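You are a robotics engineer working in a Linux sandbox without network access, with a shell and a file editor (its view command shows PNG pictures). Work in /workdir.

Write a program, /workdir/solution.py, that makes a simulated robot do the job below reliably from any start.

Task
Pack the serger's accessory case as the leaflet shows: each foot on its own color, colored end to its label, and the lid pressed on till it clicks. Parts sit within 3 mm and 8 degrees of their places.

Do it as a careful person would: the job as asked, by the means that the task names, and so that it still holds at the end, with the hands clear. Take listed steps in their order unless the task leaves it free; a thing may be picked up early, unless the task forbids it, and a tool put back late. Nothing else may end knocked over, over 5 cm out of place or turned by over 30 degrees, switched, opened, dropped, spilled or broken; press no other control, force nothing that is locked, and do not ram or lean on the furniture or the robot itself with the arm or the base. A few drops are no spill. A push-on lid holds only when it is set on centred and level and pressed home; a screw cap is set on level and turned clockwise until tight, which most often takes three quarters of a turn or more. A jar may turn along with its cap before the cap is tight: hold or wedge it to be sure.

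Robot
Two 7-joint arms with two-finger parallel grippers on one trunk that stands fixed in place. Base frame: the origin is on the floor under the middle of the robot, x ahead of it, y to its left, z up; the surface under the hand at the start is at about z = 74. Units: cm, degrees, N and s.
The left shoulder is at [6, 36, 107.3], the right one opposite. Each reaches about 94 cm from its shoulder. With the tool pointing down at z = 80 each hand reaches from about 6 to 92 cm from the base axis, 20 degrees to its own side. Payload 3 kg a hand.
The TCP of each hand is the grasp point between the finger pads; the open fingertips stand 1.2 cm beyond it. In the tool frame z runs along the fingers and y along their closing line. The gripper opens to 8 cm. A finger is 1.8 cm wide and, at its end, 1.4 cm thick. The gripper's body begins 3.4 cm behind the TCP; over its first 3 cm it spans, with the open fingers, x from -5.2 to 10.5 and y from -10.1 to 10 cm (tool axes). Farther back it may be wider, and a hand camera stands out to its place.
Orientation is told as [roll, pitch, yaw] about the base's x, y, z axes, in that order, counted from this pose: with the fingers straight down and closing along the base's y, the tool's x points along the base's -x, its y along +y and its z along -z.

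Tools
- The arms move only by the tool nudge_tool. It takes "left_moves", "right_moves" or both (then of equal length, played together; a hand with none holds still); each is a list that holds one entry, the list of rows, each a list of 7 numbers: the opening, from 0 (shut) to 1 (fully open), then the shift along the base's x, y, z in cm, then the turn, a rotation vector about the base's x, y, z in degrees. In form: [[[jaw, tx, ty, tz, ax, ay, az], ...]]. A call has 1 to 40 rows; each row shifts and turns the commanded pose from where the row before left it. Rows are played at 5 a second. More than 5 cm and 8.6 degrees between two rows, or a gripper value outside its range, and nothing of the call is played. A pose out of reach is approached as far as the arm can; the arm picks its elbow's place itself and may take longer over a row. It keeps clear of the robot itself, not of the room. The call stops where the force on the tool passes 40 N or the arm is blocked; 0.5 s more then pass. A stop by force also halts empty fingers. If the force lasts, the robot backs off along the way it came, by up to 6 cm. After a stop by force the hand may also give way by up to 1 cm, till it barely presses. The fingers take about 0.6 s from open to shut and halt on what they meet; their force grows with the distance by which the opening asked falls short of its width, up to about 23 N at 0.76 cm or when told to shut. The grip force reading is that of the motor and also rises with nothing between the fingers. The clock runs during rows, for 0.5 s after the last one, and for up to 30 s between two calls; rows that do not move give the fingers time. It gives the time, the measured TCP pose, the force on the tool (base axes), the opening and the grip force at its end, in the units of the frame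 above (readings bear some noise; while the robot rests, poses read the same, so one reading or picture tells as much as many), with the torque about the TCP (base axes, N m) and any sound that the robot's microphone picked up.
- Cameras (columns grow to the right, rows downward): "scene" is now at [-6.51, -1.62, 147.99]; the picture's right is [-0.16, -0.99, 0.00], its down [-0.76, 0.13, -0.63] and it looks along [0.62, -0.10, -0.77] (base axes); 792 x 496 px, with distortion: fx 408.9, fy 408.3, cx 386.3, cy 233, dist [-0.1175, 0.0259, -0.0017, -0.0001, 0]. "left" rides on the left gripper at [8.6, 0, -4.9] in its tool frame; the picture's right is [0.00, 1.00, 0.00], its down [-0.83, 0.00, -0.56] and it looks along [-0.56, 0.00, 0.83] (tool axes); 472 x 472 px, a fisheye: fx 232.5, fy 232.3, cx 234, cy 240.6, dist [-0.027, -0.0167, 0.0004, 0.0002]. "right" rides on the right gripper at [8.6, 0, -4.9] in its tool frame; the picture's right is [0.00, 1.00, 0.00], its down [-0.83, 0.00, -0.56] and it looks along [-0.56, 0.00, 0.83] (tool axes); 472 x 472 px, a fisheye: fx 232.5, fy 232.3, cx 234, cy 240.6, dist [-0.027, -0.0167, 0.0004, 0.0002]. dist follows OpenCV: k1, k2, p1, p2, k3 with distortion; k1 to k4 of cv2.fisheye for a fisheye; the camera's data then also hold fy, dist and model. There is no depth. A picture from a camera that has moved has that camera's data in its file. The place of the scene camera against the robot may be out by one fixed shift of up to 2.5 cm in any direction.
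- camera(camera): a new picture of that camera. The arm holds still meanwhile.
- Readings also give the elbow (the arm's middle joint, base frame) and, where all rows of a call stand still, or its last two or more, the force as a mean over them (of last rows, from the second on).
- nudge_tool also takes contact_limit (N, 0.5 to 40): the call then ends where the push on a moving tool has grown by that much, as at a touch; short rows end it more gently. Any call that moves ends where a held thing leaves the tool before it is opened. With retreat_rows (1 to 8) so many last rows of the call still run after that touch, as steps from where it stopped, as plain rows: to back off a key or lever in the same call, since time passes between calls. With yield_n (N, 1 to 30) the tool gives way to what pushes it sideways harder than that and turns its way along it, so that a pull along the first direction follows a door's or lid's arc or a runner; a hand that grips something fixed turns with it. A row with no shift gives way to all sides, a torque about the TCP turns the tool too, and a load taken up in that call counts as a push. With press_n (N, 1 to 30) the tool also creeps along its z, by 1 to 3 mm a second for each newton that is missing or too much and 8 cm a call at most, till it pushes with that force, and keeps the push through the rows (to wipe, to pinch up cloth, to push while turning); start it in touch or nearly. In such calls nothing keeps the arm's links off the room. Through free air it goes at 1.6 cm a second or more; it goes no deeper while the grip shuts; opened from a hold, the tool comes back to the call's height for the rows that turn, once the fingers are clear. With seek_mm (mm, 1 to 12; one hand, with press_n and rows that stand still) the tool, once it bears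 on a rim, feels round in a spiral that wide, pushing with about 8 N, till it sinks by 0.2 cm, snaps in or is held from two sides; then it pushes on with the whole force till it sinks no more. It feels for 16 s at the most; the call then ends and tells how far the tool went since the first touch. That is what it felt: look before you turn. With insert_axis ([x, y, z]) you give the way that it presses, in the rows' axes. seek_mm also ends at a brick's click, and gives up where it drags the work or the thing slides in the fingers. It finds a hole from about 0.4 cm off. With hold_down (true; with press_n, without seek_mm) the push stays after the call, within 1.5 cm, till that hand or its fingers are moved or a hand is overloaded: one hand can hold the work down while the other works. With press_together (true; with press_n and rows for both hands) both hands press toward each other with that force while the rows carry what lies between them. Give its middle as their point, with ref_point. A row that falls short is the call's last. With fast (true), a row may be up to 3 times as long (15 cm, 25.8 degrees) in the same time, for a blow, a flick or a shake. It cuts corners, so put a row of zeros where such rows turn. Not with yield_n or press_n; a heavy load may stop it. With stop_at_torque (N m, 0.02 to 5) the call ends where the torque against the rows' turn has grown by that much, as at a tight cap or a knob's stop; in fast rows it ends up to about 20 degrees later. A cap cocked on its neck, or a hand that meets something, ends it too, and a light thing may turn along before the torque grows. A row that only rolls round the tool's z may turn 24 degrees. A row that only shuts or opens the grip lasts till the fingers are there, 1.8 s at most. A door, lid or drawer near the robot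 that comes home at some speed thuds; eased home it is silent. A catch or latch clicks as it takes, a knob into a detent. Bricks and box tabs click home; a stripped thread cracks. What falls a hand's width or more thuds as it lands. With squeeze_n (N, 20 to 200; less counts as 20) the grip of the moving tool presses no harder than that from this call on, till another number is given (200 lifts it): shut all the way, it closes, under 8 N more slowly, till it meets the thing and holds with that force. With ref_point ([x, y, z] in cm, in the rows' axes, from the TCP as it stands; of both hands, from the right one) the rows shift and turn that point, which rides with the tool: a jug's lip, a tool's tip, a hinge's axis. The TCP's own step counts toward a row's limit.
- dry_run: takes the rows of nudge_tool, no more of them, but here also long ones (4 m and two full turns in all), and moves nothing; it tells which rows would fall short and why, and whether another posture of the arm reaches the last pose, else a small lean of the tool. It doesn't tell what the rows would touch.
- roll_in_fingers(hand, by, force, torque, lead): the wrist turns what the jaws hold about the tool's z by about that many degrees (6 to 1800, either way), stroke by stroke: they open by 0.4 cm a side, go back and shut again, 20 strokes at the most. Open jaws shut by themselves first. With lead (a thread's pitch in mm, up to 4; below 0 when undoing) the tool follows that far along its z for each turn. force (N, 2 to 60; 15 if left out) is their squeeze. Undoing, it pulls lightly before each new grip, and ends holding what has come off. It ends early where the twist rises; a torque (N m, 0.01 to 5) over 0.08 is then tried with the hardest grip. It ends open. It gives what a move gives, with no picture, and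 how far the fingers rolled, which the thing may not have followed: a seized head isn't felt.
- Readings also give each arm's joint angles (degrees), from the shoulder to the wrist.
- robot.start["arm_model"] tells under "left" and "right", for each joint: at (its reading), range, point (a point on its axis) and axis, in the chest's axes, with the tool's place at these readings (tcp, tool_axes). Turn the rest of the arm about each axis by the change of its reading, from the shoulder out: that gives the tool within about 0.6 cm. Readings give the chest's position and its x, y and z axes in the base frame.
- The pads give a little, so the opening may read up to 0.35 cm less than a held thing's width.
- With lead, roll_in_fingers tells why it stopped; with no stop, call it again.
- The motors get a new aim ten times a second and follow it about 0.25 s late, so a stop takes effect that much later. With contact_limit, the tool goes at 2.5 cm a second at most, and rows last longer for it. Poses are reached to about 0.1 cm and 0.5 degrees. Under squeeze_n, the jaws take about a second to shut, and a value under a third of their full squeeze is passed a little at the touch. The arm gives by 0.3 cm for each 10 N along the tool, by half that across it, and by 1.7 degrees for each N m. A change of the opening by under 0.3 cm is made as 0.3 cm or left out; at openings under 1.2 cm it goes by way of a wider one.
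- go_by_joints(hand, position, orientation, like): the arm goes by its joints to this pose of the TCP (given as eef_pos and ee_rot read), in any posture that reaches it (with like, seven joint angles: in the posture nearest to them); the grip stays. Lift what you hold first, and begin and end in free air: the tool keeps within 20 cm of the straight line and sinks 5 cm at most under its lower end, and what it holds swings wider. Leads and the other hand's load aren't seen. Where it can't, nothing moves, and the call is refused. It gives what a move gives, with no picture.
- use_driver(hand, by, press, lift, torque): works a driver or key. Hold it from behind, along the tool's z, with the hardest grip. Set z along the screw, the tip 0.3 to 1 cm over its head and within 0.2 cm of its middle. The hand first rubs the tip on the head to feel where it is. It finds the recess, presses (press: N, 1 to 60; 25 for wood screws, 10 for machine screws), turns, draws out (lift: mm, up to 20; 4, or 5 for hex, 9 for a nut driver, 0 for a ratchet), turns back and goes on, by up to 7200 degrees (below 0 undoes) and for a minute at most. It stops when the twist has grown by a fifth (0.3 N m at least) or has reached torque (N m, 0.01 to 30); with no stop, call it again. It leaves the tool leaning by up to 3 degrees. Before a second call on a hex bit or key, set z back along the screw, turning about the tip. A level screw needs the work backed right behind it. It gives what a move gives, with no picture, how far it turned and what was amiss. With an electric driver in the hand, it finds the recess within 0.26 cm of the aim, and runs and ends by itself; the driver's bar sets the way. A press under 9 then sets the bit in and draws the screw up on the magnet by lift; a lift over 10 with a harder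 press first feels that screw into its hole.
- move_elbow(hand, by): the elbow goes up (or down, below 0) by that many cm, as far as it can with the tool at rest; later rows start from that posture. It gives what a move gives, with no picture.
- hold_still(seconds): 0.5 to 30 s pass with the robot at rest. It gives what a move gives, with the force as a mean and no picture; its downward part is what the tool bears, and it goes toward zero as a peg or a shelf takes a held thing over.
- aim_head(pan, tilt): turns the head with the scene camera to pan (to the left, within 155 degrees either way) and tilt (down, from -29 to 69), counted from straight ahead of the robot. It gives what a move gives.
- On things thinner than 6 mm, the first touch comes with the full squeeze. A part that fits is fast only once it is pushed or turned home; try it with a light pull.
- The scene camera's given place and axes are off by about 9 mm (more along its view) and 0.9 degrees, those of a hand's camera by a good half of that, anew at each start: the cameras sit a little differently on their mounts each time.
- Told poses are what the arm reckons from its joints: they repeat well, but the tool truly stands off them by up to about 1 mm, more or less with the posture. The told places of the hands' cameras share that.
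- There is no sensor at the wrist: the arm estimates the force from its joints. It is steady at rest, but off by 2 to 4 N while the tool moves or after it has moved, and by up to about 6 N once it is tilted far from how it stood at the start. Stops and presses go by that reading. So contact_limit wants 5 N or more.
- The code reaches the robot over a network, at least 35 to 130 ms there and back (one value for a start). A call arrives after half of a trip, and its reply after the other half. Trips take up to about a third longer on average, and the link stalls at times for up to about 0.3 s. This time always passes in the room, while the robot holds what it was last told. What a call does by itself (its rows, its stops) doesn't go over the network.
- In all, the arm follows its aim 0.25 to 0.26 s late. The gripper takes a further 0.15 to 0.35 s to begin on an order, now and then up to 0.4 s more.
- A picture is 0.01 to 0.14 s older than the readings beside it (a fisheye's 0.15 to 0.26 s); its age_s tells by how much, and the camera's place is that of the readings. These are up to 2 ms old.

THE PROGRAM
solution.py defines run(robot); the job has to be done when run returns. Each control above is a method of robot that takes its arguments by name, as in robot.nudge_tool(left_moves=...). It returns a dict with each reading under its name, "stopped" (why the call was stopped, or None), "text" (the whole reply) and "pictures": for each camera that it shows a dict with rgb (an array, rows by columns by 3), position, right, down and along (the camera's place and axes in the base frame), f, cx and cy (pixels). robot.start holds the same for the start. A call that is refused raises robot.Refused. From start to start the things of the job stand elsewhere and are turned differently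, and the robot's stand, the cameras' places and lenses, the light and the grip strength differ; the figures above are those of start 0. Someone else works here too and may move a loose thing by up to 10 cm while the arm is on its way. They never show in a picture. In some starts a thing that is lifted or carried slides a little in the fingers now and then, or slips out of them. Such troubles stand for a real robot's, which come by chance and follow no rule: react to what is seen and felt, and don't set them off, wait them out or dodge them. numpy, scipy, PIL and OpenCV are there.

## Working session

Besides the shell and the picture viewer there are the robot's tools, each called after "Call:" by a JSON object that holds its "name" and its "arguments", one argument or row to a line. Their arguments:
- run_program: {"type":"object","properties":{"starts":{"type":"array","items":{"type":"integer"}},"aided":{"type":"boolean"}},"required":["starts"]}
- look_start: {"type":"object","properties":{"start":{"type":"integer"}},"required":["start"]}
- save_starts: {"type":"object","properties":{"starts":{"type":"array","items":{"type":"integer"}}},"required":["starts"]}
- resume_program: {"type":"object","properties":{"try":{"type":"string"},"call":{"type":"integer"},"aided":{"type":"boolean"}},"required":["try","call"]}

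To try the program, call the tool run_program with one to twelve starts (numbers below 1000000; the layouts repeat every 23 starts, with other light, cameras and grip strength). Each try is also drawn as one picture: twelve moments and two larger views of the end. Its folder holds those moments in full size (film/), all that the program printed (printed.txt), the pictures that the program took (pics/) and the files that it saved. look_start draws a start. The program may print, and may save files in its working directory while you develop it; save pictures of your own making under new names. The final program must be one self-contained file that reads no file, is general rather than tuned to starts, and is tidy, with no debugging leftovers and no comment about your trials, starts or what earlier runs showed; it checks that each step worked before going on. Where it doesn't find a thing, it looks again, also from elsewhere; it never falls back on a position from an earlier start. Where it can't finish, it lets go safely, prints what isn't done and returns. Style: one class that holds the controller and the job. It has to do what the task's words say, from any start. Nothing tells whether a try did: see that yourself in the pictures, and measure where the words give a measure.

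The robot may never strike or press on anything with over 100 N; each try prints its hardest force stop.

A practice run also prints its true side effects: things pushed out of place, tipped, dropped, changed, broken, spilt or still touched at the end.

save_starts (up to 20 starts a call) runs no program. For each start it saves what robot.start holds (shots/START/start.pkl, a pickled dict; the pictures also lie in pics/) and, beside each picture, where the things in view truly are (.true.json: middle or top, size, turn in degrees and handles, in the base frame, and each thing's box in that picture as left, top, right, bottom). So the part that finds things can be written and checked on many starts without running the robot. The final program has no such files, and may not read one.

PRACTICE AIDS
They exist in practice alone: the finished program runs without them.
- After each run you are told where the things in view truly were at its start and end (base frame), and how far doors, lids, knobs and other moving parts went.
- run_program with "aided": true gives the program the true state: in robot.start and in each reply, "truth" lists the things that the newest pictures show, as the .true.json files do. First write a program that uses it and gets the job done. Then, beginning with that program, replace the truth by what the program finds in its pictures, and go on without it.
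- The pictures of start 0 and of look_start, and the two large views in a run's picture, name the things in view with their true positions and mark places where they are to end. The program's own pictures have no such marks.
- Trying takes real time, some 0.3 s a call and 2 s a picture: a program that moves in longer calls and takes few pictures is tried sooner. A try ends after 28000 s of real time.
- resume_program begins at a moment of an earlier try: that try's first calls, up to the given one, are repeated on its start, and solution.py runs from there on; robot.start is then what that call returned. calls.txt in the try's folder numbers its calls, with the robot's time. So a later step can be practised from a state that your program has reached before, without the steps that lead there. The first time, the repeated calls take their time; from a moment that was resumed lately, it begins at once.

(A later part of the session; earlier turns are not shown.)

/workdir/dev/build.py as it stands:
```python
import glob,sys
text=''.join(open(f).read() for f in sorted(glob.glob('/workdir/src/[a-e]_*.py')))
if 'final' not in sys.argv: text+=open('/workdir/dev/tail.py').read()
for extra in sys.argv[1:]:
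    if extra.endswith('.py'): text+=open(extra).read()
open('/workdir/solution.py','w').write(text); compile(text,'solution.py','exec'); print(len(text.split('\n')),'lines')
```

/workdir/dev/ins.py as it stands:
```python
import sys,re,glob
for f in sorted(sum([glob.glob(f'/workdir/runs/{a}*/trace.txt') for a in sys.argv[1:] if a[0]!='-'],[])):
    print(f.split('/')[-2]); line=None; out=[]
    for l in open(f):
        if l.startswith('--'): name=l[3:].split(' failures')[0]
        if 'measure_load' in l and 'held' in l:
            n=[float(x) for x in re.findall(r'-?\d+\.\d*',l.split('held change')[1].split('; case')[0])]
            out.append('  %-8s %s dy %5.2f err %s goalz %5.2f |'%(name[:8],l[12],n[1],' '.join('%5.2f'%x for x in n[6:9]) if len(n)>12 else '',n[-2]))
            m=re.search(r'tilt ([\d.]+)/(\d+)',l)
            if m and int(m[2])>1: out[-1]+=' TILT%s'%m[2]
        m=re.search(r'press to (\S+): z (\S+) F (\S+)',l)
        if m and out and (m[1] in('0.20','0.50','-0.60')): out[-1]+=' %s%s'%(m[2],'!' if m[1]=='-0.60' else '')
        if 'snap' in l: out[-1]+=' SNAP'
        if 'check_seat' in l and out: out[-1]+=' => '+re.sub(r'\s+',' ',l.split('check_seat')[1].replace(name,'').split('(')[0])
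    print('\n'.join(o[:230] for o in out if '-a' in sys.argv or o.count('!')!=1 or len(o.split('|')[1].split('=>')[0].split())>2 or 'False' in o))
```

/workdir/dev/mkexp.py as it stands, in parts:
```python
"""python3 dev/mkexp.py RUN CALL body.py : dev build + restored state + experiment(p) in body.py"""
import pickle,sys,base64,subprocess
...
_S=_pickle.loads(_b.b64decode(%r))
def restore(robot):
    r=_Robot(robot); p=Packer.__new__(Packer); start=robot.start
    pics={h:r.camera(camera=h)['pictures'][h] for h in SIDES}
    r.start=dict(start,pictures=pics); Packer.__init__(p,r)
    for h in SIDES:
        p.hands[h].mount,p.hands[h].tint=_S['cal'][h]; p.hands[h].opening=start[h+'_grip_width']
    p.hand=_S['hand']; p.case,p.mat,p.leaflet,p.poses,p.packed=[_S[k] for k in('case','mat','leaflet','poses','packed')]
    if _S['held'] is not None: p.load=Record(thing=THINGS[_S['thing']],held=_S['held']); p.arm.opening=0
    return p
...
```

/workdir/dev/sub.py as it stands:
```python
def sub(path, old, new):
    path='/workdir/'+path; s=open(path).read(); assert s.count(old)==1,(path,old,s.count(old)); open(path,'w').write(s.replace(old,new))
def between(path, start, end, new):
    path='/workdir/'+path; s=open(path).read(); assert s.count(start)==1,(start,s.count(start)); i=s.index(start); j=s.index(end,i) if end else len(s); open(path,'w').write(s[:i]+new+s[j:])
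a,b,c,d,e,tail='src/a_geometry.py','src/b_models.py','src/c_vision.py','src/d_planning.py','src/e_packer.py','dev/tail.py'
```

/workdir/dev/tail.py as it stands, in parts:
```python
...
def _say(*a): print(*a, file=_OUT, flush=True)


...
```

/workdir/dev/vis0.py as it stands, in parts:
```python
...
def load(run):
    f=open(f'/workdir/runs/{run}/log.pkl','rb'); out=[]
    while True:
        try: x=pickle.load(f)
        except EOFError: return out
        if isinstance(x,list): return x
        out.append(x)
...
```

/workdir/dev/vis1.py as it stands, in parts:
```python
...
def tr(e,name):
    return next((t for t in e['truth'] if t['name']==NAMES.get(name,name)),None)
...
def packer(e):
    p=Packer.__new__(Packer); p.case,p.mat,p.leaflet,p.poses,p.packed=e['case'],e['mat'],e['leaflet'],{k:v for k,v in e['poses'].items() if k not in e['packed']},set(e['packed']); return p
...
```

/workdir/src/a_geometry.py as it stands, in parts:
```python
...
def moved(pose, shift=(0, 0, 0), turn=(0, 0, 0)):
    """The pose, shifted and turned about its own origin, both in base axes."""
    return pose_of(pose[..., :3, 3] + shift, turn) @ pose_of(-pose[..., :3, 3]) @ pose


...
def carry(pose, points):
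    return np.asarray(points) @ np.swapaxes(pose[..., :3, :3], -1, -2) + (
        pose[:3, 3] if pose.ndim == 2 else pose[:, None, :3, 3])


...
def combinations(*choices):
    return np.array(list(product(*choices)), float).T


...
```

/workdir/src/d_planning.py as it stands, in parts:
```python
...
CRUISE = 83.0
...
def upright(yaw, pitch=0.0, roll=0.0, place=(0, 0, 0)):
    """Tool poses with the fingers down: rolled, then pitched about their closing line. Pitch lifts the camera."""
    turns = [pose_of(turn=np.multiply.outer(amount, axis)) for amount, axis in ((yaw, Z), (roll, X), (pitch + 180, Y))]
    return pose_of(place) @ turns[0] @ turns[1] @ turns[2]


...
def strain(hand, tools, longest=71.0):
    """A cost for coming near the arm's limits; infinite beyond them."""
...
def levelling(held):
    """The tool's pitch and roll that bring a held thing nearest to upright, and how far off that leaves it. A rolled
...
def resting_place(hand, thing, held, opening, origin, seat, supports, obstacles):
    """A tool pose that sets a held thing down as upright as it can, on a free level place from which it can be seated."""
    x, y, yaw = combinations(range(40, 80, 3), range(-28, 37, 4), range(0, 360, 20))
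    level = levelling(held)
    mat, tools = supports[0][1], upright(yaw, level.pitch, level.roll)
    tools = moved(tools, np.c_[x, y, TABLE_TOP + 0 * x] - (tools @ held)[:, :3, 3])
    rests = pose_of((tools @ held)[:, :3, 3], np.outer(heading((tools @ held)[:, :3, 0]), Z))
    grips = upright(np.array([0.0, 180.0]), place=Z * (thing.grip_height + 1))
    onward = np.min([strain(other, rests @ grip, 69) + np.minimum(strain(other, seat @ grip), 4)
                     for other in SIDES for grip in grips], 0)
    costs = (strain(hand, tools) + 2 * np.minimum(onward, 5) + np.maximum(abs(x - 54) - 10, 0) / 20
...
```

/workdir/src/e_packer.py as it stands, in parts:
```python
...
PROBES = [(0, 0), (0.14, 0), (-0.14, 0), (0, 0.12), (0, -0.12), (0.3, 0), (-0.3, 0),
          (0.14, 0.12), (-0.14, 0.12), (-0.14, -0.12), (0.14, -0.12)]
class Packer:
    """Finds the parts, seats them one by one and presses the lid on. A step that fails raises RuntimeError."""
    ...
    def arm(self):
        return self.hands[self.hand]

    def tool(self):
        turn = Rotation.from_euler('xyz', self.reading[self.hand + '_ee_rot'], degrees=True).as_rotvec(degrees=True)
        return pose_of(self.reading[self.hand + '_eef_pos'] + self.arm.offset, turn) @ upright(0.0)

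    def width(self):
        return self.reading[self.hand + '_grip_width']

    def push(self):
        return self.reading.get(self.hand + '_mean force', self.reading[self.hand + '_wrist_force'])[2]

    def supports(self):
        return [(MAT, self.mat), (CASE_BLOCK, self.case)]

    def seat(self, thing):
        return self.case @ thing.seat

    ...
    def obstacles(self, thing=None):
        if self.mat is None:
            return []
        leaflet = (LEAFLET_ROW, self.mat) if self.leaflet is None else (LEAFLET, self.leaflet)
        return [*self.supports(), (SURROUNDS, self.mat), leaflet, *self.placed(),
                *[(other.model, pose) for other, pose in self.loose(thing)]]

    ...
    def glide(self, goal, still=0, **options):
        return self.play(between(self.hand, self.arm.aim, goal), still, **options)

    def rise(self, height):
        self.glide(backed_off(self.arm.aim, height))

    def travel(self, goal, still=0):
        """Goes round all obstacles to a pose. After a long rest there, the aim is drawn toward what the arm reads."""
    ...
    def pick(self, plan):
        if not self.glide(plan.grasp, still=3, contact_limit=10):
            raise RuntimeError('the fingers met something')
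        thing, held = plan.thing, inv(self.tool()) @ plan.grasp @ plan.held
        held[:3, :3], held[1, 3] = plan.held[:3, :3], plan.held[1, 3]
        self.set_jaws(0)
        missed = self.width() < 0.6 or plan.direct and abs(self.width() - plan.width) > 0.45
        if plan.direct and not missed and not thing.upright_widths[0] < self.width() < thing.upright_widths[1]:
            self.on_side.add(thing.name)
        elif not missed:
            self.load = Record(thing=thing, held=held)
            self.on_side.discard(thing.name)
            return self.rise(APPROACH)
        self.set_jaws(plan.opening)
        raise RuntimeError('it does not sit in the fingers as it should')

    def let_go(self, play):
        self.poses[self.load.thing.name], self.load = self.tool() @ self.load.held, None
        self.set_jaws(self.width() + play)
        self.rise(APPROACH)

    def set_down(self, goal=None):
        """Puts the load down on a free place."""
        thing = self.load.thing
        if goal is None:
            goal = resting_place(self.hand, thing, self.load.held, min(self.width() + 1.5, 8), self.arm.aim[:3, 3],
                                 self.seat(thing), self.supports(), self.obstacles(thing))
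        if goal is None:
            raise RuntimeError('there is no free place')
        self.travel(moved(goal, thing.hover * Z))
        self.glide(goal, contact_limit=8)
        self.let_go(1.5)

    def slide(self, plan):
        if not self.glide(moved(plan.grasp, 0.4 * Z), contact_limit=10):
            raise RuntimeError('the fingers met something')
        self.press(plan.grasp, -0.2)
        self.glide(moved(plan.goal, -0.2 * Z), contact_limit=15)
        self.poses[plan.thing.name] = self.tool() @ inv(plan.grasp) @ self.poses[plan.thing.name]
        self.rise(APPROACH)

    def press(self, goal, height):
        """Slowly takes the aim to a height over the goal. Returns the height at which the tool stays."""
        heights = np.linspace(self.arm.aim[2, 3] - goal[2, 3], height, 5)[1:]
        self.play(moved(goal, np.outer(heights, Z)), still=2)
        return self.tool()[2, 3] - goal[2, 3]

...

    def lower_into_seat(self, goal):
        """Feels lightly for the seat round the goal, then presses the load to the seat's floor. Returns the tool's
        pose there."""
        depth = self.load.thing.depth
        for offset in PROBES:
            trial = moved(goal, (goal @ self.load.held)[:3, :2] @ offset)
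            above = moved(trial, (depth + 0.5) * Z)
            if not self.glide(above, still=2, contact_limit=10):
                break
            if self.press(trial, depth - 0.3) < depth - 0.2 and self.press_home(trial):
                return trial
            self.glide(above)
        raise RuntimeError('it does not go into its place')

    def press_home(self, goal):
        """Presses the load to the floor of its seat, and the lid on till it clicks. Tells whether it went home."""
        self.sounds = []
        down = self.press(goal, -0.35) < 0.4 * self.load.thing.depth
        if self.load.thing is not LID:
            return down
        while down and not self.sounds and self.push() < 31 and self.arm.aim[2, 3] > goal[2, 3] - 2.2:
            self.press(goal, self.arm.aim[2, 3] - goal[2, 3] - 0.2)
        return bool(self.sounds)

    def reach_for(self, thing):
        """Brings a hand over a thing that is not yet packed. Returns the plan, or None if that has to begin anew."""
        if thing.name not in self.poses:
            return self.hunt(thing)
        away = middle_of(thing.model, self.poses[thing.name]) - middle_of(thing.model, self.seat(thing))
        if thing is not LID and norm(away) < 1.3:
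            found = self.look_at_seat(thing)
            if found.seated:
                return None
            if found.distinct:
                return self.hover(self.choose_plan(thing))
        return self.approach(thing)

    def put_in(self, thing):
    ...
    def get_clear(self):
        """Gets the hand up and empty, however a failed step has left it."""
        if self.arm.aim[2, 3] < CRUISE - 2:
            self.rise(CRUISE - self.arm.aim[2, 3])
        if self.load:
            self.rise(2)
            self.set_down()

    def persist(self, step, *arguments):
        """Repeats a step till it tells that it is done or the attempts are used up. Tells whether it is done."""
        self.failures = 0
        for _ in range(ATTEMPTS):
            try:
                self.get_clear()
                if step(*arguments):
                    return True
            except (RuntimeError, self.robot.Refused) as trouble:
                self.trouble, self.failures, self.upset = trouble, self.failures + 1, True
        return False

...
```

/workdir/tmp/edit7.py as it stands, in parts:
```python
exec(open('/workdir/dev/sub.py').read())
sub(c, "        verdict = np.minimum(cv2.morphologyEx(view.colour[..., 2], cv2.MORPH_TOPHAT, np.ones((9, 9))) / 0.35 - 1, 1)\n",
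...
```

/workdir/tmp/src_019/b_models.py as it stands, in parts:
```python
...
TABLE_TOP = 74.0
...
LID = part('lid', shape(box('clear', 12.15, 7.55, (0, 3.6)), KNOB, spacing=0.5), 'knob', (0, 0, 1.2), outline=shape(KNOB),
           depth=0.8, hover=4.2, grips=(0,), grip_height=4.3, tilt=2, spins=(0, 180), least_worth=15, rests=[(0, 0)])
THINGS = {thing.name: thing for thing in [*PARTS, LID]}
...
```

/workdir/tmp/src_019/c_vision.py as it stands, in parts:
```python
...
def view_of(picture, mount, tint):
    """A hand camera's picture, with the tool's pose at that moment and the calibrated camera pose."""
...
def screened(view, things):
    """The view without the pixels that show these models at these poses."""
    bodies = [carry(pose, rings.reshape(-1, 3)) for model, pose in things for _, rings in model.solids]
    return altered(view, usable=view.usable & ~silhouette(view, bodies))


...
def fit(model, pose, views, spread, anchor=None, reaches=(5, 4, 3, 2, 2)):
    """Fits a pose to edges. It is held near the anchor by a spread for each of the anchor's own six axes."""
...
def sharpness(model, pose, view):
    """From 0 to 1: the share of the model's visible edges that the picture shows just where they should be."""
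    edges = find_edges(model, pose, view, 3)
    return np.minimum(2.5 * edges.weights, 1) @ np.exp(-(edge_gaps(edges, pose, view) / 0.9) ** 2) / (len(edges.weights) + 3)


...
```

```bash
cd /workdir
sed -n '/-- lid failures 0/,$p' runs/021_start46/trace.txt | cut -c1-230 | head -42; grep -h joints runs/021_start4[67]/trace.txt | head -12 | cut -c1-200
```

```text
-- lid failures 0
 511   896s r choose_plan direct ax1 skew 0 pitch -0 roll 0 open 3.9/1.5 str 44.7 tw -115 -> [61. -9.] pitch 0 tw -18 (0.1s)
 515   904s r note lid w 32.5 at [ 59.1 -34.2  74.9] err [ 0.11  0.1  -0.02] dyaw 0.2 tilt 0.0/0 (0.0s)
 516   904s r choose_plan direct ax1 skew 0 pitch -0 roll 0 open 3.9/1.5 str 44.8 tw -114 -> [61. -9.] pitch -0 tw -18 (0.1s)
 518   909s r note lid w 31.6 at [ 59.1 -34.2  74.9] err [ 0.11  0.1  -0.02] dyaw 0.2 tilt 0.0/0 (0.0s)
 519   909s r choose_plan direct ax1 skew 0 pitch -0 roll 0 open 3.9/1.5 str 44.8 tw -114 -> [61. -9.] pitch -0 tw -18 (0.1s)
      shut 1.59
 523   918s r pick width 1.59/1.50 (0.0s)
 525   921s r measure_load held change [-0.   -0.02  0.   -0.    0.   -0.  ] err [-0.05  0.08  0.65] dyaw 0.4 tilt 0.1/0; goal [ 0.06 -0.04  0.03 -0.23]; case err [-0.11  0.03  0.  ] dyaw 0.2 tilt 0.0/0 (0.5s)
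 527   926s r press to 0.50: z 0.80 F 7.9 (0.0s)
 530   930s r press to 0.50: z 0.80 F 6.5 (0.0s)
 533   934s r press to 0.50: z 0.81 F 6.8 (0.0s)
 536   938s r press to 0.50: z 0.79 F 5.4 (0.0s)
 539   942s r press to 0.50: z 0.83 F 7.2 (0.0s)
 542   946s r press to 0.50: z 0.81 F 6.2 (0.0s)
 545   950s r press to 0.50: z 1.04 F 10.3 (0.0s)
 548   954s r press to 0.50: z 0.86 F 9.8 (0.0s)
 551   958s r press to 0.50: z 1.07 F 11.2 (0.0s)
 554   962s r press to 0.50: z 1.09 F 8.4 (0.0s)
 557   965s r press to 0.50: z 0.82 F 5.1 (0.0s)
 558   966s r TROUBLE in lower_into_seat: it does not go into its place
 559   967s r TROUBLE in set_down: there is no free place
 560   968s r TROUBLE in set_down: there is no free place
 561   969s r TROUBLE in set_down: there is no free place
 562   970s r TROUBLE in set_down: there is no free place
 563   971s r TROUBLE in set_down: there is no free place
 564   972s r TROUBLE in set_down: there is no free place
 565   973s r TROUBLE in set_down: there is no free place
 566   974s r TROUBLE in set_down: there is no free place
 567   975s r TROUBLE in set_down: there is no free place
 568   976s r TROUBLE in set_down: there is no free place
 569   977s r TROUBLE in set_down: there is no free place
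 570   978s r TROUBLE in set_down: there is no free place
 571   979s r TROUBLE in set_down: there is no free place
 572   980s r TROUBLE in set_down: there is no free place
 573   981s r TROUBLE in set_down: there is no free place
 574   982s r TROUBLE in set_down: there is no free place
 575   983s r TROUBLE in set_down: there is no free place
 576   984s r TROUBLE in set_down: there is no free place
 577   985s r TROUBLE in set_down: there is no free place
 578   986s r TROUBLE in set_down: there is no free place
 579   987s r TROUBLE in set_down: there is no free place
      joints left [ -0. -30.  -6. 156.  -4.  53.  -4.] -> [ -3. -29.  -3. 156.  -2.  53.  -4.] [ 0.04 -0.02 -0.04] [0.0, -0.1, 0.2] None
      joints right [-26. -27.   0. 154.   0.  53. -26.] -> [ -8. -28. -18. 154. -10.  54. -17.] [-0.02 -0.06 -0.01] [0.0, -0.2, 0.0] None
      joints left [-20. -30.  14. 156.   9.  54. -13.] -> [ -4. -30.  -2. 156.  -1.  53.  -6.] [0.04 0.04 0.  ] [-0.1, -0.2, -0.2] None
      joints right [ -9. -28. -17. 154. -10.  54. -18.] -> [ -9. -28. -17. 154. -10.  54. -18.] [-0.03  0.01  0.03] [-0.1, 0.0, 0.0] None
      joints left [-49. -39.  42. 155.  29.  59. -29.] -> [ -4. -30.  -2. 156.  -1.  53.  -5.] [-0.02  0.01 -0.01] [-0.1, -0.1, 0.2] None
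      joints left [  1. -30.  -7. 156.  -4.  53.  -3.] -> [ -4. -30.  -3. 156.  -2.  53.  -5.] [ 0.   -0.02  0.01] [0.1, -0.1, 0.2] None
      joints right [-25. -27.  -1. 154.  -0.  53. -25.] -> [ -7. -28. -18. 154. -11.  54. -17.] [ 0.05 -0.01  0.03] [-0.2, -0.1, 0.1] None
      joints left [-21. -30.  15. 156.   9.  54. -13.] -> [ -4. -30.  -2. 156.  -2.  54.  -5.] [-0.02 -0.01 -0.02] [0.1, 0.0, 0.2] None
      joints right [ -9. -28. -17. 154. -10.  53. -18.] -> [ -9. -28. -17. 154.  -9.  53. -18.] [-0.02 -0.06 -0.02] [0.1, -0.2, -0.2] None
      joints left [  7. -30. -14. 156.  -8.  54.   0.] -> [ -3. -30.  -3. 156.  -2.  54.  -5.] [-0.01 -0.04  0.04] [0.0, 0.1, 0.0] None
      joints right [-37. -28.  12. 154.   7.  53. -30.] -> [ -8. -28. -18. 154. -10.  54. -17.] [ 0.01 -0.    0.03] [-0.2, 0.0, -0.2] None
      joints left [  9. -30. -15. 156. -10.  54.   1.] -> [ -3. -30.  -3. 156.  -2.  54.  -4.] [-0.04  0.    0.02] [0.2, 0.1, 0.1] None
```

```bash
cd /workdir && cat > tmp/s1.py <<'E'
exec(open('/workdir/dev/vis1.py').read())
out=[]
for r in sorted(glob.glob('/workdir/runs/01[89]_*')+glob.glob('/workdir/runs/021_*')):
    r=r.split('/')[-1]
    try: L=load(r)
    except Exception as ex: print(r,ex); continue
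    for e in L:
        if e['where'][:1]==['measure_load'] and tr(e,e['thing']): e['run']=r; out.append(e)
pickle.dump(out,open('/workdir/tmp/loads.pkl','wb')); print(len(out))
e=[e for e in out if e['run']=='021_start46'][-1]; p=packer(e); v=view_of(e['picture'],e['mount'],e['tint'])
print(e['held'].round(2), e['leaflet'][:3,3], e['poses'].keys())
print(resting_place('right',LID,e['held'],3.1,v.tool[:3,3],p.seat(LID),p.supports(),p.obstacles(LID)))
held=e['held']; level=levelling(held); print(level)
tools=upright(np.array([0.,80,100,180]),level.pitch,level.roll); tools=moved(tools,np.array([40,-20,74])-(tools@held)[:,:3,3]); print(tools[:,:3,3],strain('right',tools))
E
OMP_NUM_THREADS=1 python3 tmp/s1.py
```

```text
019_start19 [Errno 2] No such file or directory: '/workdir/runs/019_start19/log.pkl'
019_start20 [Errno 2] No such file or directory: '/workdir/runs/019_start20/log.pkl'
401
[[ 1.    0.   -0.    0.02]
 [-0.   -1.   -0.    0.  ]
 [-0.    0.   -1.    5.38]
 [ 0.    0.    0.    1.  ]] [84.125 -9.644 73.952] dict_keys(['lid'])
None
namespace(pitch=np.float64(-0.001021916222107734), roll=array(0.), tilt=np.float64(0.00012007591059031237))
[[ 40.018 -20.     79.379]
 [ 40.003 -19.982  79.379]
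 [ 39.997 -19.982  79.379]
 [ 39.982 -20.     79.379]] [0.818 0.819 0.82  0.824]
```

```bash
cd /workdir && cat > tmp/s2.py <<'E'
exec(open('/workdir/dev/vis1.py').read())
out=pickle.load(open('/workdir/tmp/loads.pkl','rb'))
e=[e for e in out if e['run']=='021_start46'][-1]; p=packer(e); v=view_of(e['picture'],e['mount'],e['tint'])
_bf=best_first
def best_first(costs,*pen):
    idx=np.flatnonzero(np.isfinite(costs)); print(len(idx))
    for f in pen:
        r=np.concatenate([f(idx[i:i+150]) for i in range(0,len(idx),150)]); idx=idx[np.isfinite(r)]; print(f.__name__,len(idx))
        if not len(idx): break
    return iter(idx)
_room=room
print(resting_place('right',LID,e['held'],3.1,v.tool[:3,3],p.seat(LID),p.supports(),p.obstacles(LID)))
print(LID.model.high, LID.model.high[:2] + np.clip(13 - LID.model.high[:2].max(), 0, 3), e['mat'][:3,3], e['case'][:3,3])
E
OMP_NUM_THREADS=1 python3 tmp/s2.py
```

```text
2318
free_and_level 0
None
[12.15  7.55  5.57] [13.   8.4] [66.183 -8.885 73.995] [60.94  -8.996 74.9  ]
```

```bash
cd /workdir && cat > tmp/s3.py <<'E'
exec(open('/workdir/dev/vis1.py').read())
out=pickle.load(open('/workdir/tmp/loads.pkl','rb')); R=[]
for e in out:
    th=THINGS[e['thing']]; v=view_of(e['picture'],e['mount'],e['tint']); loaded=v.tool@e['held']; t=tr(e,th.name)
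    true=carry(loaded,(th.model.low*(1,1,0)+th.model.high)/2)[2]-t['centre'][2]
    v=screened(v,[]); res=[]
    for s in np.arange(0,1.01,0.2):
        P=fit(th.outline,moved(loaded,-s*Z),[v],(0.01,0.15,0.1,0.05,0.05,0.05),reaches=(4,3,2,2))
        res.append((loaded[2,3]-P[2,3],sharpness(th.outline,P,v)))
    R.append((e['run'],e['call'],th.name,true,t['tilt'],np.array(res)))
pickle.dump(R,open('/workdir/tmp/slides.pkl','wb'))
E
cat > tmp/s4.py <<'E'
import pickle,numpy as np
R=pickle.load(open('/workdir/tmp/slides.pkl','rb'))
for n in sorted({r[2] for r in R}):
    Q=[r for r in R if r[2]==n]; b=np.median([r[3] for r in Q])
    est=np.array([r[5][np.argmax(r[5][:,1]-0.03*np.arange(6).clip(0,1)),0] for r in Q]); tru=np.array([r[3]-b for r in Q]); ok=abs(tru)<0.14
    print('%-16s n %d bias %.2f | unslid est mean %.2f sd %.2f min %.2f max %.2f | slid:'%(n,len(Q),b,est[ok].mean(),est[ok].std(),est[ok].min(),est[ok].max()),' '.join('%.2f>%.2f(t%d)'%(t,e,r[4]) for t,e,r,o in zip(tru,est,Q,ok) if not o))
E
OMP_NUM_THREADS=1 python3 tmp/s3.py; python3 tmp/s4.py
```

```text
beading foot     n 32 bias 0.04 | unslid est mean -0.07 sd 0.07 min -0.20 max 0.07 | slid: 0.49>0.33(t1) 0.25>0.05(t1)
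blind hem foot   n 32 bias 0.05 | unslid est mean -0.04 sd 0.07 min -0.17 max 0.06 | slid: 0.54>0.33(t2)
cording foot     n 35 bias -0.05 | unslid est mean -0.09 sd 0.06 min -0.19 max 0.03 | slid: 0.44>0.20(t1) 0.16>0.06(t1) 0.19>0.01(t1)
elastic foot     n 37 bias -0.02 | unslid est mean -0.07 sd 0.09 min -0.20 max 0.36 | slid: 0.25>0.02(t1) 0.21>0.06(t2)
lid              n 23 bias 0.01 | unslid est mean 0.01 sd 0.04 min -0.05 max 0.09 | slid: 0.65>0.64(t0)
looper brush     n 32 bias -0.07 | unslid est mean -0.03 sd 0.05 min -0.14 max 0.08 | slid: 0.16>0.03(t2)
needle case      n 31 bias -0.00 | unslid est mean -0.03 sd 0.04 min -0.11 max 0.13 | slid: 0.17>0.23(t0)
needle inserter  n 34 bias -0.01 | unslid est mean -0.06 sd 0.04 min -0.14 max 0.02 | slid: 0.24>0.19(t0) 0.19>0.15(t0)
oil bottle       n 36 bias 0.02 | unslid est mean -0.04 sd 0.04 min -0.09 max 0.06 | slid: -0.49>0.36(t30) 0.22>0.41(t4) 0.20>0.14(t2) 0.21>0.12(t3)
piping foot      n 35 bias -0.02 | unslid est mean -0.05 sd 0.05 min -0.14 max 0.05 | slid: 
ruffle foot      n 37 bias -0.02 | unslid est mean -0.05 sd 0.06 min -0.18 max 0.03 | slid: 0.16>0.03(t1) 0.15>0.05(t1) 0.20>0.06(t0) 0.26>0.07(t3) 0.15>0.05(t0)
thimble          n 37 bias 0.02 | unslid est mean -0.01 sd 0.04 min -0.10 max 0.07 | slid: 0.16>0.10(t0) 0.22>0.20(t1) 0.27>0.18(t1)
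```

```bash
cd /workdir && cat > tmp/s4.py <<'E'
import pickle,numpy as np
R=pickle.load(open('/workdir/tmp/slides.pkl','rb'))
for bonus in (0,0.03):
  print('bonus',bonus)
  for n in sorted({r[2] for r in R}):
    Q=[r for r in R if r[2]==n]; b=np.median([r[3] for r in Q])
    est=np.array([r[5][np.argmax(r[5][:,1]-bonus*np.arange(6).clip(0,1)),0] for r in Q]); tru=np.array([r[3]-b for r in Q])
    print('  %-16s'%n,' '.join('%.2f>%.2f(t%d)'%(t,e,r[4]) for t,e,r in zip(tru,est,Q) if e>.12 or t>.3))
E
python3 tmp/s4.py
```

```text
bonus 0
  beading foot     0.49>0.33(t1) 0.25>0.14(t1)
  blind hem foot   0.01>0.18(t0) 0.54>0.33(t2)
  cording foot     0.44>0.20(t1) 0.19>0.16(t1)
  elastic foot     0.02>0.36(t0) 0.25>0.15(t1)
  lid              0.01>0.12(t1) 0.65>0.64(t0) -0.03>0.13(t0)
  looper brush     0.02>0.13(t0) 0.04>0.71(t0)
  needle case      0.17>0.23(t0) 0.10>0.15(t0)
  needle inserter  0.24>0.19(t0) 0.19>0.18(t0)
  oil bottle       0.12>0.14(t2) -0.49>0.36(t30) 0.22>0.41(t4) 0.20>0.17(t2) 0.21>0.13(t3)
  piping foot      
  ruffle foot      0.03>0.90(t0) 0.26>0.23(t3) 0.15>0.22(t0) -0.01>0.49(t0)
  thimble          0.22>0.20(t1) 0.27>0.18(t1)
bonus 0.03
  beading foot     0.49>0.33(t1)
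  blind hem foot   0.54>0.33(t2)
  cording foot     0.44>0.20(t1)
  elastic foot     0.02>0.36(t0)
  lid              0.65>0.64(t0)
  looper brush     
  needle case      0.17>0.23(t0) 0.10>0.13(t0)
  needle inserter  0.24>0.19(t0) 0.19>0.15(t0)
  oil bottle       -0.49>0.36(t30) 0.22>0.41(t4) 0.20>0.14(t2)
  piping foot      
  ruffle foot      
  thimble          0.22>0.20(t1) 0.27>0.18(t1)
```

```bash
cd /workdir && python3 - <<'E'
exec(open('/workdir/dev/sub.py').read())
between(e,"    def set_down(self, goal=None):","    def slide(self, plan):",'''    def set_down(self, goal):
        self.travel(moved(goal, self.load.thing.hover * Z))
        self.glide(goal, contact_limit=8)
        self.let_go(1.5)

    def unload(self):
        """Puts the load down on a free place; failing that, where it came from; failing that, right below the hand."""
        thing = self.load.thing
        free = resting_place(self.hand, thing, self.load.held, min(self.width() + 1.5, 8), self.arm.aim[:3, 3],
                             self.seat(thing), self.supports(), self.obstacles(thing))
        for goal in (free, self.load.origin):
            if self.load and goal is not None:
                with suppress(RuntimeError):
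                    self.set_down(goal)
        if self.load:
            self.glide(moved(self.arm.aim, (TABLE_TOP + 1.5 - self.arm.aim[2, 3]) * Z), contact_limit=8)
            self.let_go(1.5)

''')
sub(e,"Record(thing=thing, held=held)","Record(thing=thing, held=held, origin=plan.grasp)")
between(e,"        if self.arm.aim[2, 3] < CRUISE - 2:","    def persist",'''        lacking = CRUISE + 2 * bool(self.load) - self.arm.aim[2, 3]
        if lacking > 1:
            self.rise(lacking)
        if self.load:
            self.unload()

''')
between(e,"    def lower_into_seat(self, goal):","    def reach_for",'''    def lower_into_seat(self, goal):
        """Tries the places round the goal till the load goes home. Returns the tool's pose there."""
        for offset in PROBES:
            trial = moved(goal, (goal @ self.load.held)[:3, :2] @ offset)
            above = moved(trial, (self.load.thing.depth + 0.5) * Z)
            if not self.glide(above, still=2, contact_limit=10):
                break
            if self.press_home(trial):
                return trial
            self.glide(above)
        raise RuntimeError('it does not go into its place')

    def press_home(self, goal):
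        """Feels lightly whether the load enters its seat. If so, presses it to the floor, and the lid on till it clicks.
        Tells whether it went home."""
        depth, self.sounds = self.load.thing.depth, []
        down = self.press(goal, depth - 0.3) < depth - 0.2 and self.press(goal, -0.35) < 0.4 * depth
        if self.load.thing is not LID:
            return down
        while down and not self.sounds and self.push() < 33 and self.arm.aim[2, 3] > goal[2, 3] - 2.2:
            self.press(goal, self.arm.aim[2, 3] - goal[2, 3] - 0.2)
        return bool(self.sounds)

''')
sub(d,"combinations(range(40, 80, 3), range(-28, 37, 4), range(0, 360, 20))","combinations(range(37, 80, 3), range(-28, 37, 4), range(0, 360, 18))")
E
OMP_NUM_THREADS=1 python3 tmp/s2.py; grep -B3 "does not sit" runs/021_start46/trace.txt | cut -c1-160; grep -h "SNAP\|lid  " <(python3 dev/ins.py 021) | cut -c1-140; grep -h "snap" -B3 runs/021_start*/trace.txt | grep press | awk '{print $NF, $(NF-1), $6,$8}' | tr '\n' ';'; for s in 54; do grep -A14 "TROUBLE" runs/021_start$s/trace.txt | grep -v "press to\|joints\|shut\|find_case" | cut -c1-150 | head -70; done
```

```text
2759
free_and_level 25
roomy 25
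[[ -0.     -1.      0.     37.   ]
 [ -1.      0.      0.    -27.982]
 [ -0.      0.     -1.     79.479]
 [  0.      0.      0.      1.   ]]
[12.15  7.55  5.57] [13.   8.4] [66.183 -8.885 73.995] [60.94  -8.996 74.9  ]
 194   361s l note ruffle foot w 4.2 at [61.6 23.9 74.9] err [ 0.03 -0.08 -0.03] dyaw -0.3 tilt 0.0/0 (0.0s)
 195   361s l choose_plan direct ax1 skew 0 pitch -0 roll 0 open 4.2/1.8 str 49.1 tw -52 -> [ 58. -15.] pitch -0 tw 89 (0.1s)
      shut 0.0
 199   370s l TROUBLE in pick: it does not sit in the fingers as it should
  lid      r dy -0.02 err -0.05  0.08  0.65 goalz  0.03 | 0.80 0.80 0.81 0.79 0.83 0.81 1.04 0.86 1.07 1.09 0.82
  lid      r dy  0.02 err -0.02 -0.13 -0.08 goalz  0.06 | 0.59 SNAP
  lid      r dy -0.03 err  0.09  0.07  0.02 goalz  0.07 | 0.55 SNAP
  lid      r dy -0.02 err -0.00  0.01  0.04 goalz -0.06 | 0.58 SNAP
  lid      r dy -0.02 err  0.03  0.02  0.04 goalz -0.05 | 0.58 SNAP
  lid      r dy  0.03 err  0.12  0.22  0.04 goalz  0.05 | TILT4 0.54 SNAP
  lid      r dy -0.08 err -0.17 -0.20 -0.04 goalz  0.02 | 0.49 SNAP
  lid      r dy -0.03 err  0.02  0.04 -0.01 goalz -0.00 | 0.53 SNAP
  lid      r dy -0.05 err  0.04 -0.04  0.01 goalz -0.02 | 0.53 SNAP
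  lid      r dy -0.02 err  0.18 -0.16 -0.04 goalz  0.03 | 0.48 SNAP
(0.0s) 12.0 -0.35: 0.13;(0.0s) 16.4 -0.55: 0.13;(0.0s) 20.5 -0.75: 0.12;(0.0s) 12.6 -0.55: 0.17;(0.0s) 16.4 -0.75: 0.16;(0.0s) 19.9 -0.95: 0.16;(0.0s) 14.2 -0.35: 0.17;(0.0s) 18.2 -0.55: 0.16;(0.0s) 22.3 -0.75: 0.16;(0.0s) 8.9 -0.35: 0.21;(0.0s) 11.7 -0.55: 0.21;(0.0s) 15.7 -0.75: 0.19;(0.0s) 8.2 -0.35: 0.17;(0.0s) 10.9 -0.55: 0.16;(0.0s) 14.9 -0.75: 0.12;(0.0s) 9.8 -0.55: 0.16;(0.0s) 13.4 -0.75: 0.16;(0.0s) 17.4 -0.95: 0.15;(0.0s) 12.6 -0.55: 0.11;(0.0s) 16.7 -0.75: 0.10;(0.0s) 20.6 -0.95: 0.08;(0.0s) 12.0 -0.55: 0.12;(0.0s) 15.7 -0.75: 0.11;(0.0s) 18.7 -0.95: 0.05;(0.0s) 6.1 -0.35: 0.16;(0.0s) 10.8 -0.55: 0.15;(0.0s) 13.3 -0.75: 0.13; 136   244s l TROUBLE in lower_into_seat: it does not go into its place
 140   250s l glide stopped [ 0.05 -0.06  0.16] from goal F 3.1 (0.0s)
-- elastic foot failures 1
 145   255s l choose_plan direct ax1 skew 0 pitch -0 roll 0 open 3.0/1.8 str 52.3 tw 61 -> [58.  7.] pitch -0 tw 77 (0.2s)
 149   265s l note elastic foot w 4.6 at [64.  19.9 74.9] err [-0.03 -0.    0.  ] dyaw 0.5 tilt 0.0/0 (0.0s)
 150   265s l choose_plan direct ax1 skew 0 pitch -0 roll 0 open 3.0/1.8 str 52.3 tw -119 -> [58.  7.] pitch -0 tw -103 (0.2s)
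 152   270s l note elastic foot w 4.0 at [64.  19.9 74.9] err [-0.03 -0.    0.  ] dyaw 0.5 tilt 0.0/0 (0.0s)
 153   270s l choose_plan direct ax1 skew 0 pitch -0 roll 0 open 3.0/1.8 str 52.3 tw -119 -> [58.  7.] pitch -0 tw -103 (0.2s)
 157   278s l pick width 1.70/1.78 (0.0s)
 159   281s l measure_load held change [ 0.    0.03  0.   -0.    0.    0.  ] err [-0.01  0.17  0.01] dyaw 0.4 tilt 0.2/0; goal [ 0.14 -0.01 -0.02  0.3
      ! 163 stopped in row 1 (left hand): the held thing left the tool; the commanded pose is now None []
 163   286s l TROUBLE in glide: it slipped from the fingers
-- elastic foot failures 2
 190   326s r note lid w 30.9 at [ 60.1 -26.6  74.9] err [ 0.2   0.01 -0.03] dyaw 0.8 tilt 0.0/0 (0.0s)
 190   326s r note looper brush w 11.1 at [78.4 23.3 74.9] err [-0.04 -0.1  -0.09] dyaw 0.2 tilt 0.0/0 (0.0s)
 190   326s r note needle inserter w 9.0 at [81.6 35.6 74.7] err [-0.05 -0.08  0.1 ] dyaw 0.3 tilt 6.6/13 (0.0s)
 190   326s r note oil bottle w 9.8 at [72.3 40.  74.7] err [-0.01 -0.1  -0.07] dyaw 1.2 tilt 17.3/18 (0.0s)
 190   326s r note needle case w 9.7 at [74.1  7.8 74.9] err [-0.04 -0.05  0.01] dyaw 0.0 tilt 0.0/0 (0.0s)
 190   326s r note elastic foot None (0.0s)
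 190   326s r note blind hem foot w 3.1 at [61.3 40.  74.9] err [ 0.16 -0.01  0.32] dyaw 1.3 tilt 5.7/21 (0.0s)
 190   326s r note cording foot w 4.8 at [71.9 30.8 74.9] err [ 0.05  0.08 -0.04] dyaw -0.3 tilt 0.0/0 (0.0s)
 190   326s r note ruffle foot w 3.7 at [49.1 32.4 74.9] err [-0.09 -0.13  0.04] dyaw 167.0 tilt 90.0/90 (0.0s)
 190   326s r note beading foot w 4.5 at [51.2 40.1 74.7] err [ 0.13 -0.01  0.23] dyaw 3.7 tilt 5.4/15 (0.0s)
 190   326s r note thimble w 2.5 at [72.9 -8.2 74.9] err [ 0.09 -0.11 -0.01] dyaw 0.0 tilt 0.0/0 (0.0s)
--
 372   636s l TROUBLE in travel: it slipped from the fingers
-- beading foot failures 1
 375   640s l choose_plan RELOC ax1 skew 0 pitch -2 roll -0 open 4.3/1.8 str 45.4 tw -43 -> [64. 32.] pitch 1 tw -111 (0.7s)
 379   650s l sight beading foot NOT THERE (1.1s)
 381   653s l note beading foot w 3.8 at [57.3 37.8 76.1] err [ 0.09 -0.13  0.34] dyaw 26.4 tilt 84.9/90 (0.0s)
 381   653s l hunt  (0.7s)
-- beading foot failures 1
 382   653s l choose_plan RELOC ax0 skew 5 pitch -27 roll -2 open 7.1/4.4 str 53.4 tw -112 -> [64. 32.] pitch 45 tw 97 (0.8s)
 386   663s l note beading foot w 3.2 at [57.4 37.8 75.8] err [ 0.05 -0.27  0.07] dyaw 22.3 tilt 88.6/90 (0.0s)
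 387   663s l choose_plan RELOC ax0 skew 0 pitch -26 roll 0 open 6.8/4.4 str 53.5 tw -116 -> [64. 32.] pitch 45 tw 97 (0.8s)
 389   669s l note beading foot w 3.0 at [57.4 37.8 75.9] err [ 0.04 -0.26  0.05] dyaw 21.8 tilt 90.5/90 (0.0s)
 390   669s l choose_plan RELOC ax0 skew 0 pitch -26 roll 0 open 6.8/4.4 str 53.5 tw -117 -> [64. 32.] pitch 45 tw 97 (0.9s)
 394   679s l pick width 4.30/4.36 (0.0s)
--
 553   925s l TROUBLE in lower_into_seat: it does not go into its place
 557   931s l glide stopped [ 0.05 -0.03  0.23] from goal F 2.5 (0.0s)
-- oil bottle failures 1
 562   937s l choose_plan direct ax1 skew 0 pitch -0 roll 0 open 3.5/2.3 str 51.2 tw -24 -> [62.  8.] pitch 0 tw -16 (0.1s)
 566   947s l note oil bottle w 11.1 at [64.  23.9 74.9] err [-0.11 -0.    0.07] dyaw 0.2 tilt 0.0/0 (0.0s)
 567   947s l choose_plan direct ax1 skew 0 pitch -0 roll 0 open 3.5/2.3 str 51.2 tw -23 -> [62.  8.] pitch 0 tw -16 (0.1s)
 569   952s l note oil bottle w 11.0 at [64.  23.9 74.9] err [-0.11 -0.    0.07] dyaw 0.2 tilt 0.0/0 (0.0s)
 570   952s l choose_plan direct ax1 skew 0 pitch -0 roll 0 open 3.5/2.3 str 51.2 tw -23 -> [62.  8.] pitch 0 tw -16 (0.1s)
 574   960s l pick width 2.31/2.30 (0.0s)
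 576   963s l measure_load held change [-0.   -0.03  0.01  0.   -0.01 -0.  ] err [-0.13  0.02  0.07] dyaw -0.2 tilt 0.1/0; goal [ 0.21  0.   -0.02  0.
--
 644  1083s l TROUBLE in glide: it slipped from the fingers
-- looper brush failures 1
 651  1096s l check_seat looper brush True err [-0.09 -0.06 -0.07] dyaw 0.1 tilt 0.0/0 distinct True off  (0.1s)
 655  1102s l check_seat piping foot True err [0.04 0.05 0.01] dyaw -0.9 tilt 0.0/0 distinct True off  (0.2s)
 655  1102s l check_seat elastic foot True err [-0.06  0.05 -0.01] dyaw 0.1 tilt 0.0/0 distinct True off  (0.1s)
 655  1102s l check_seat blind hem foot True err [-0.16  0.15  0.05] dyaw 0.1 tilt 0.0/0 distinct True off  (0.1s)
 655  1102s l check_seat oil bottle True err [-0.12 -0.02  0.05] dyaw 0.1 tilt 0.0/0 distinct True off  (0.2s)
 655  1102s l check_seat looper brush True err [-0.12 -0.05 -0.07] dyaw 0.1 tilt 0.0/0 distinct True off  (0.1s)
 659  1110s l check_seat cording foot True err [-0.04  0.11 -0.03] dyaw 0.1 tilt 0.0/0 distinct True off  (0.2s)
 659  1110s l check_seat ruffle foot True err [-0.05  0.1  -0.03] dyaw -0.9 tilt 0.0/0 distinct True off  (0.1s)
 659  1110s l check_seat beading foot True err [-0.16  0.1   0.01] dyaw -0.9 tilt 0.0/0 distinct True off  (0.1s)
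 659  1110s l check_seat thimble True err [0.02 0.14 0.  ] dyaw 0.0 tilt 0.0/0 distinct True off  (0.1s)
 659  1110s l check_seat needle case True err [-0.05 -0.06  0.03] dyaw 0.1 tilt 0.0/0 distinct True off  (0.1s)
 659  1110s l check_seat needle inserter True err [-0.14 -0.03  0.  ] dyaw 1.1 tilt 0.0/0 distinct True off  (0.1s)
--
 675  1138s r TROUBLE in travel: it slipped from the fingers
-- lid failures 1
 678  1140s r choose_plan direct ax1 skew 0 pitch -0 roll 0 open 3.9/1.5 str 51.7 tw -19 -> [61.  1.] pitch -0 tw -14 (0.1s)
 682  1152s r note lid w 6.1 at [61.2 -8.3 77. ] err [-8.78  0.36  0.57] dyaw 1.4 tilt 0.4/7 (0.0s)
 682  1152s r sight lid NOT THERE (0.9s)
```

```bash
cd /workdir && python3 - <<'E'
exec(open('/workdir/dev/sub.py').read())
sub(e,"self.press(goal, depth - 0.3) < depth - 0.2","self.press(goal, 0.4 * depth) < depth - 0.2")
sub('dev/mkexp.py',"held=_S['held'])","held=_S['held'],origin=None)")
E
cat > tmp/x_lid.py <<'E'
def experiment(p):
    p.robot.thing = 'lid'
    try: p.put_in(LID)
    except RuntimeError as t: print(t)
    if 'lid' not in p.packed: print(p.persist(p.attempt, LID), p.trouble)
    p.persist(p.withdraw)
E
python3 dev/mkexp.py 021_start46 525 tmp/x_lid.py; sed -n '/-- lid failures 1/,$p' runs/021_start54/trace.txt | grep -v "joints\|shut" | cut -c1-170 | head -40
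```

```text
1670 lines
resume at call 524
-- lid failures 1
 677  1140s r find_case_again  (6.9s)
 678  1140s r choose_plan direct ax1 skew 0 pitch -0 roll 0 open 3.9/1.5 str 51.7 tw -19 -> [61.  1.] pitch -0 tw -14 (0.1s)
 682  1152s r note lid w 6.1 at [61.2 -8.3 77. ] err [-8.78  0.36  0.57] dyaw 1.4 tilt 0.4/7 (0.0s)
 682  1152s r sight lid NOT THERE (0.9s)
 684  1155s r note lid w 26.4 at [ 60.7 -16.9  77. ] err [ 0.08 -0.52  0.54] dyaw 1.1 tilt 2.5/7 (0.0s)
 684  1155s r hunt  (0.6s)
-- lid failures 1
 685  1155s r choose_plan direct ax1 skew 2 pitch -0 roll 0 open 3.9/1.5 str 49.1 tw -21 -> [61.  1.] pitch 1 tw -14 (0.1s)
 689  1163s r note lid w 27.8 at [ 60.4 -17.   76.6] err [-0.12 -0.23  0.18] dyaw -1.0 tilt 3.1/7 (0.0s)
 690  1163s r choose_plan direct ax1 skew 1 pitch -0 roll 0 open 3.9/1.5 str 48.8 tw -19 -> [61.  1.] pitch 3 tw -13 (0.0s)
 692  1168s r note lid w 26.6 at [ 60.3 -17.   76.5] err [-0.14 -0.18  0.06] dyaw -1.5 tilt 3.5/7 (0.0s)
 693  1168s r choose_plan direct ax1 skew 1 pitch -0 roll 0 open 3.9/1.5 str 48.8 tw -18 -> [61.  1.] pitch 3 tw -13 (0.0s)
 697  1175s r pick width 1.57/1.50 (0.0s)
 699  1178s r measure_load held change [ 0.    0.03 -0.   -0.    0.    0.  ] err [0.12 0.22 0.04] dyaw -0.1 tilt 0.1/4; goal [ 0.03 -0.01  0.05  0.11]; case err [0.12 0.1
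 701  1182s r press to 0.50: z 0.54 F 0.3 (0.0s)
 702  1184s r press to -0.35: z 0.17 F 8.2 (0.0s)
 703  1186s r press to -0.55: z 0.16 F 10.9 (0.0s)
 704  1187s r press to -0.75: z 0.12 F 14.9 (0.0s)
      ! 705  snap []
 705  1189s r press to -0.95: z 0.06 F 19.2 (0.0s)
 706  1191s r press to 0.01: z 0.06 F 0.6 (0.0s)
```

Call:
{"name": "resume_program", "arguments": {
  "try": "021_start46",
  "call": 524,
  "aided": true
}}

```text
start 46: the program ran to its end; ended at 1022 s after 69 calls; force stops 0; side effects: none; picture: runs/022_start46/film.png
truly, at the start (base frame, cm): accessory case middle [61.0, -9.0, 75.9], turned -90.0 degrees; blind hem foot middle [68.0, 16.9, 75.6], turned 135.0 degrees; elastic foot middle [54.8, 27.1, 75.6], turned 8.0 degrees; piping foot middle [40.3, 22.6, 74.7], turned -130.0 degrees; beading foot middle [56.5, 36.0, 74.8], turned 85.0 degrees; ruffle foot middle [61.7, 23.9, 75.7], turned 161.0 degrees; cording foot middle [54.5, 20.3, 75.7], turned -150.0 degrees; oil bottle middle [45.8, -10.5, 74.8], turned 45.0 degrees; needle case middle [71.9, -4.5, 75.6], turned -79.0 degrees; thimble middle [79.9, 8.9, 76.0], turned 12.0 degrees; looper brush middle [76.2, -13.0, 75.6], turned -86.0 degrees; needle inserter middle [83.1, 18.0, 75.2], turned 126.0 degrees; accessory case lid middle [59.0, -34.3, 77.7], turned 161.0 degrees; accessory board middle [66.2, -9.0, 74.4], turned -90.0 degrees; accessory case leaflet middle [93.4, -10.1, 87.3], turned -92.0 degrees; teal t-shirt middle [64.7, -62.1, 76.8], its own corners (two of the hem, then the upper outer ends) [[58.4, -60.3, 74.2], [61.3, -69.0, 74.2], [64.3, -71.7, 74.1], [60.3, -53.9, 74.1]], the middle of its top edge [74.7, -64.2, 74.2],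 20% lying open
truly, at the end (base frame, cm): accessory case middle [60.8, -9.2, 75.9], turned -91.0 degrees; blind hem foot middle [58.0, 0.3, 77.1], turned -91.0 degrees; elastic foot middle [57.9, -3.5, 77.1], turned -91.0 degrees; piping foot middle [57.8, -7.3, 77.1], turned -91.0 degrees; beading foot middle [57.8, -11.0, 77.2], turned -91.0 degrees; ruffle foot middle [57.7, -14.9, 77.2], turned -91.0 degrees; cording foot middle [57.6, -18.6, 77.2], turned -91.0 degrees; oil bottle middle [62.7, -2.2, 77.2], turned -91.0 degrees; needle case middle [62.6, -11.1, 77.1], turned -91.0 degrees; thimble middle [62.4, -17.8, 77.5], turned 10.0 degrees; looper brush middle [66.1, -3.6, 77.1], turned -91.0 degrees; needle inserter middle [66.0, -15.3, 77.1], turned -91.0 degrees; accessory case lid middle [60.8, -9.2, 78.9], turned 89.0 degrees; teal t-shirt middle [64.7, -62.1, 76.8], its own corners (two of the hem, then the upper outer ends) [[58.4, -60.3, 74.2], [61.3, -69.0, 74.2], [64.3, -71.7, 74.1], [60.3, -53.9, 74.1]], the middle of its top edge [74.7, -64.2, 74.2], 20% lying open
it does not go into its place
True None
```

```bash
cd /workdir && cat > dev/x_chaos.py <<'E'
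_play, _CH = Packer.play, {'n': 0}
def _chaos(s, path, still=0, **o):
    if 'rng' not in _CH: _CH['rng'] = np.random.default_rng(int(np.asarray(s.robot.start['pictures']['left']['rgb']).sum()))
    g = _CH['rng']
    if s.load and len(path) > 6 and not o and _CH['n'] < 6 and g.random() < 0.4:
        _CH['n'] += 1
        k = min(int(len(path) * g.uniform(0.4, 1.0)), 38)
        rows = s.rows(path[:k + 1])
        for row in rows[s.hand + '_moves'][0][-3:]: row[0] = min(s.width() + 1.5, 8) / 8
        s.reading = s.robot.nudge_tool(**rows); s.arm.aim = path[k]
        _say('      DROP', s.load.thing.name, 'at', carry(inv(s.case), s.tool()[:3, 3]).round(1))
        _play(s, path[k][None]); _play(s, path[k][None], still=3)
    return _play(s, path, still, **o)
Packer.play = _chaos
E
python3 dev/build.py dev/x_chaos.py
```

```text
1663 lines
```

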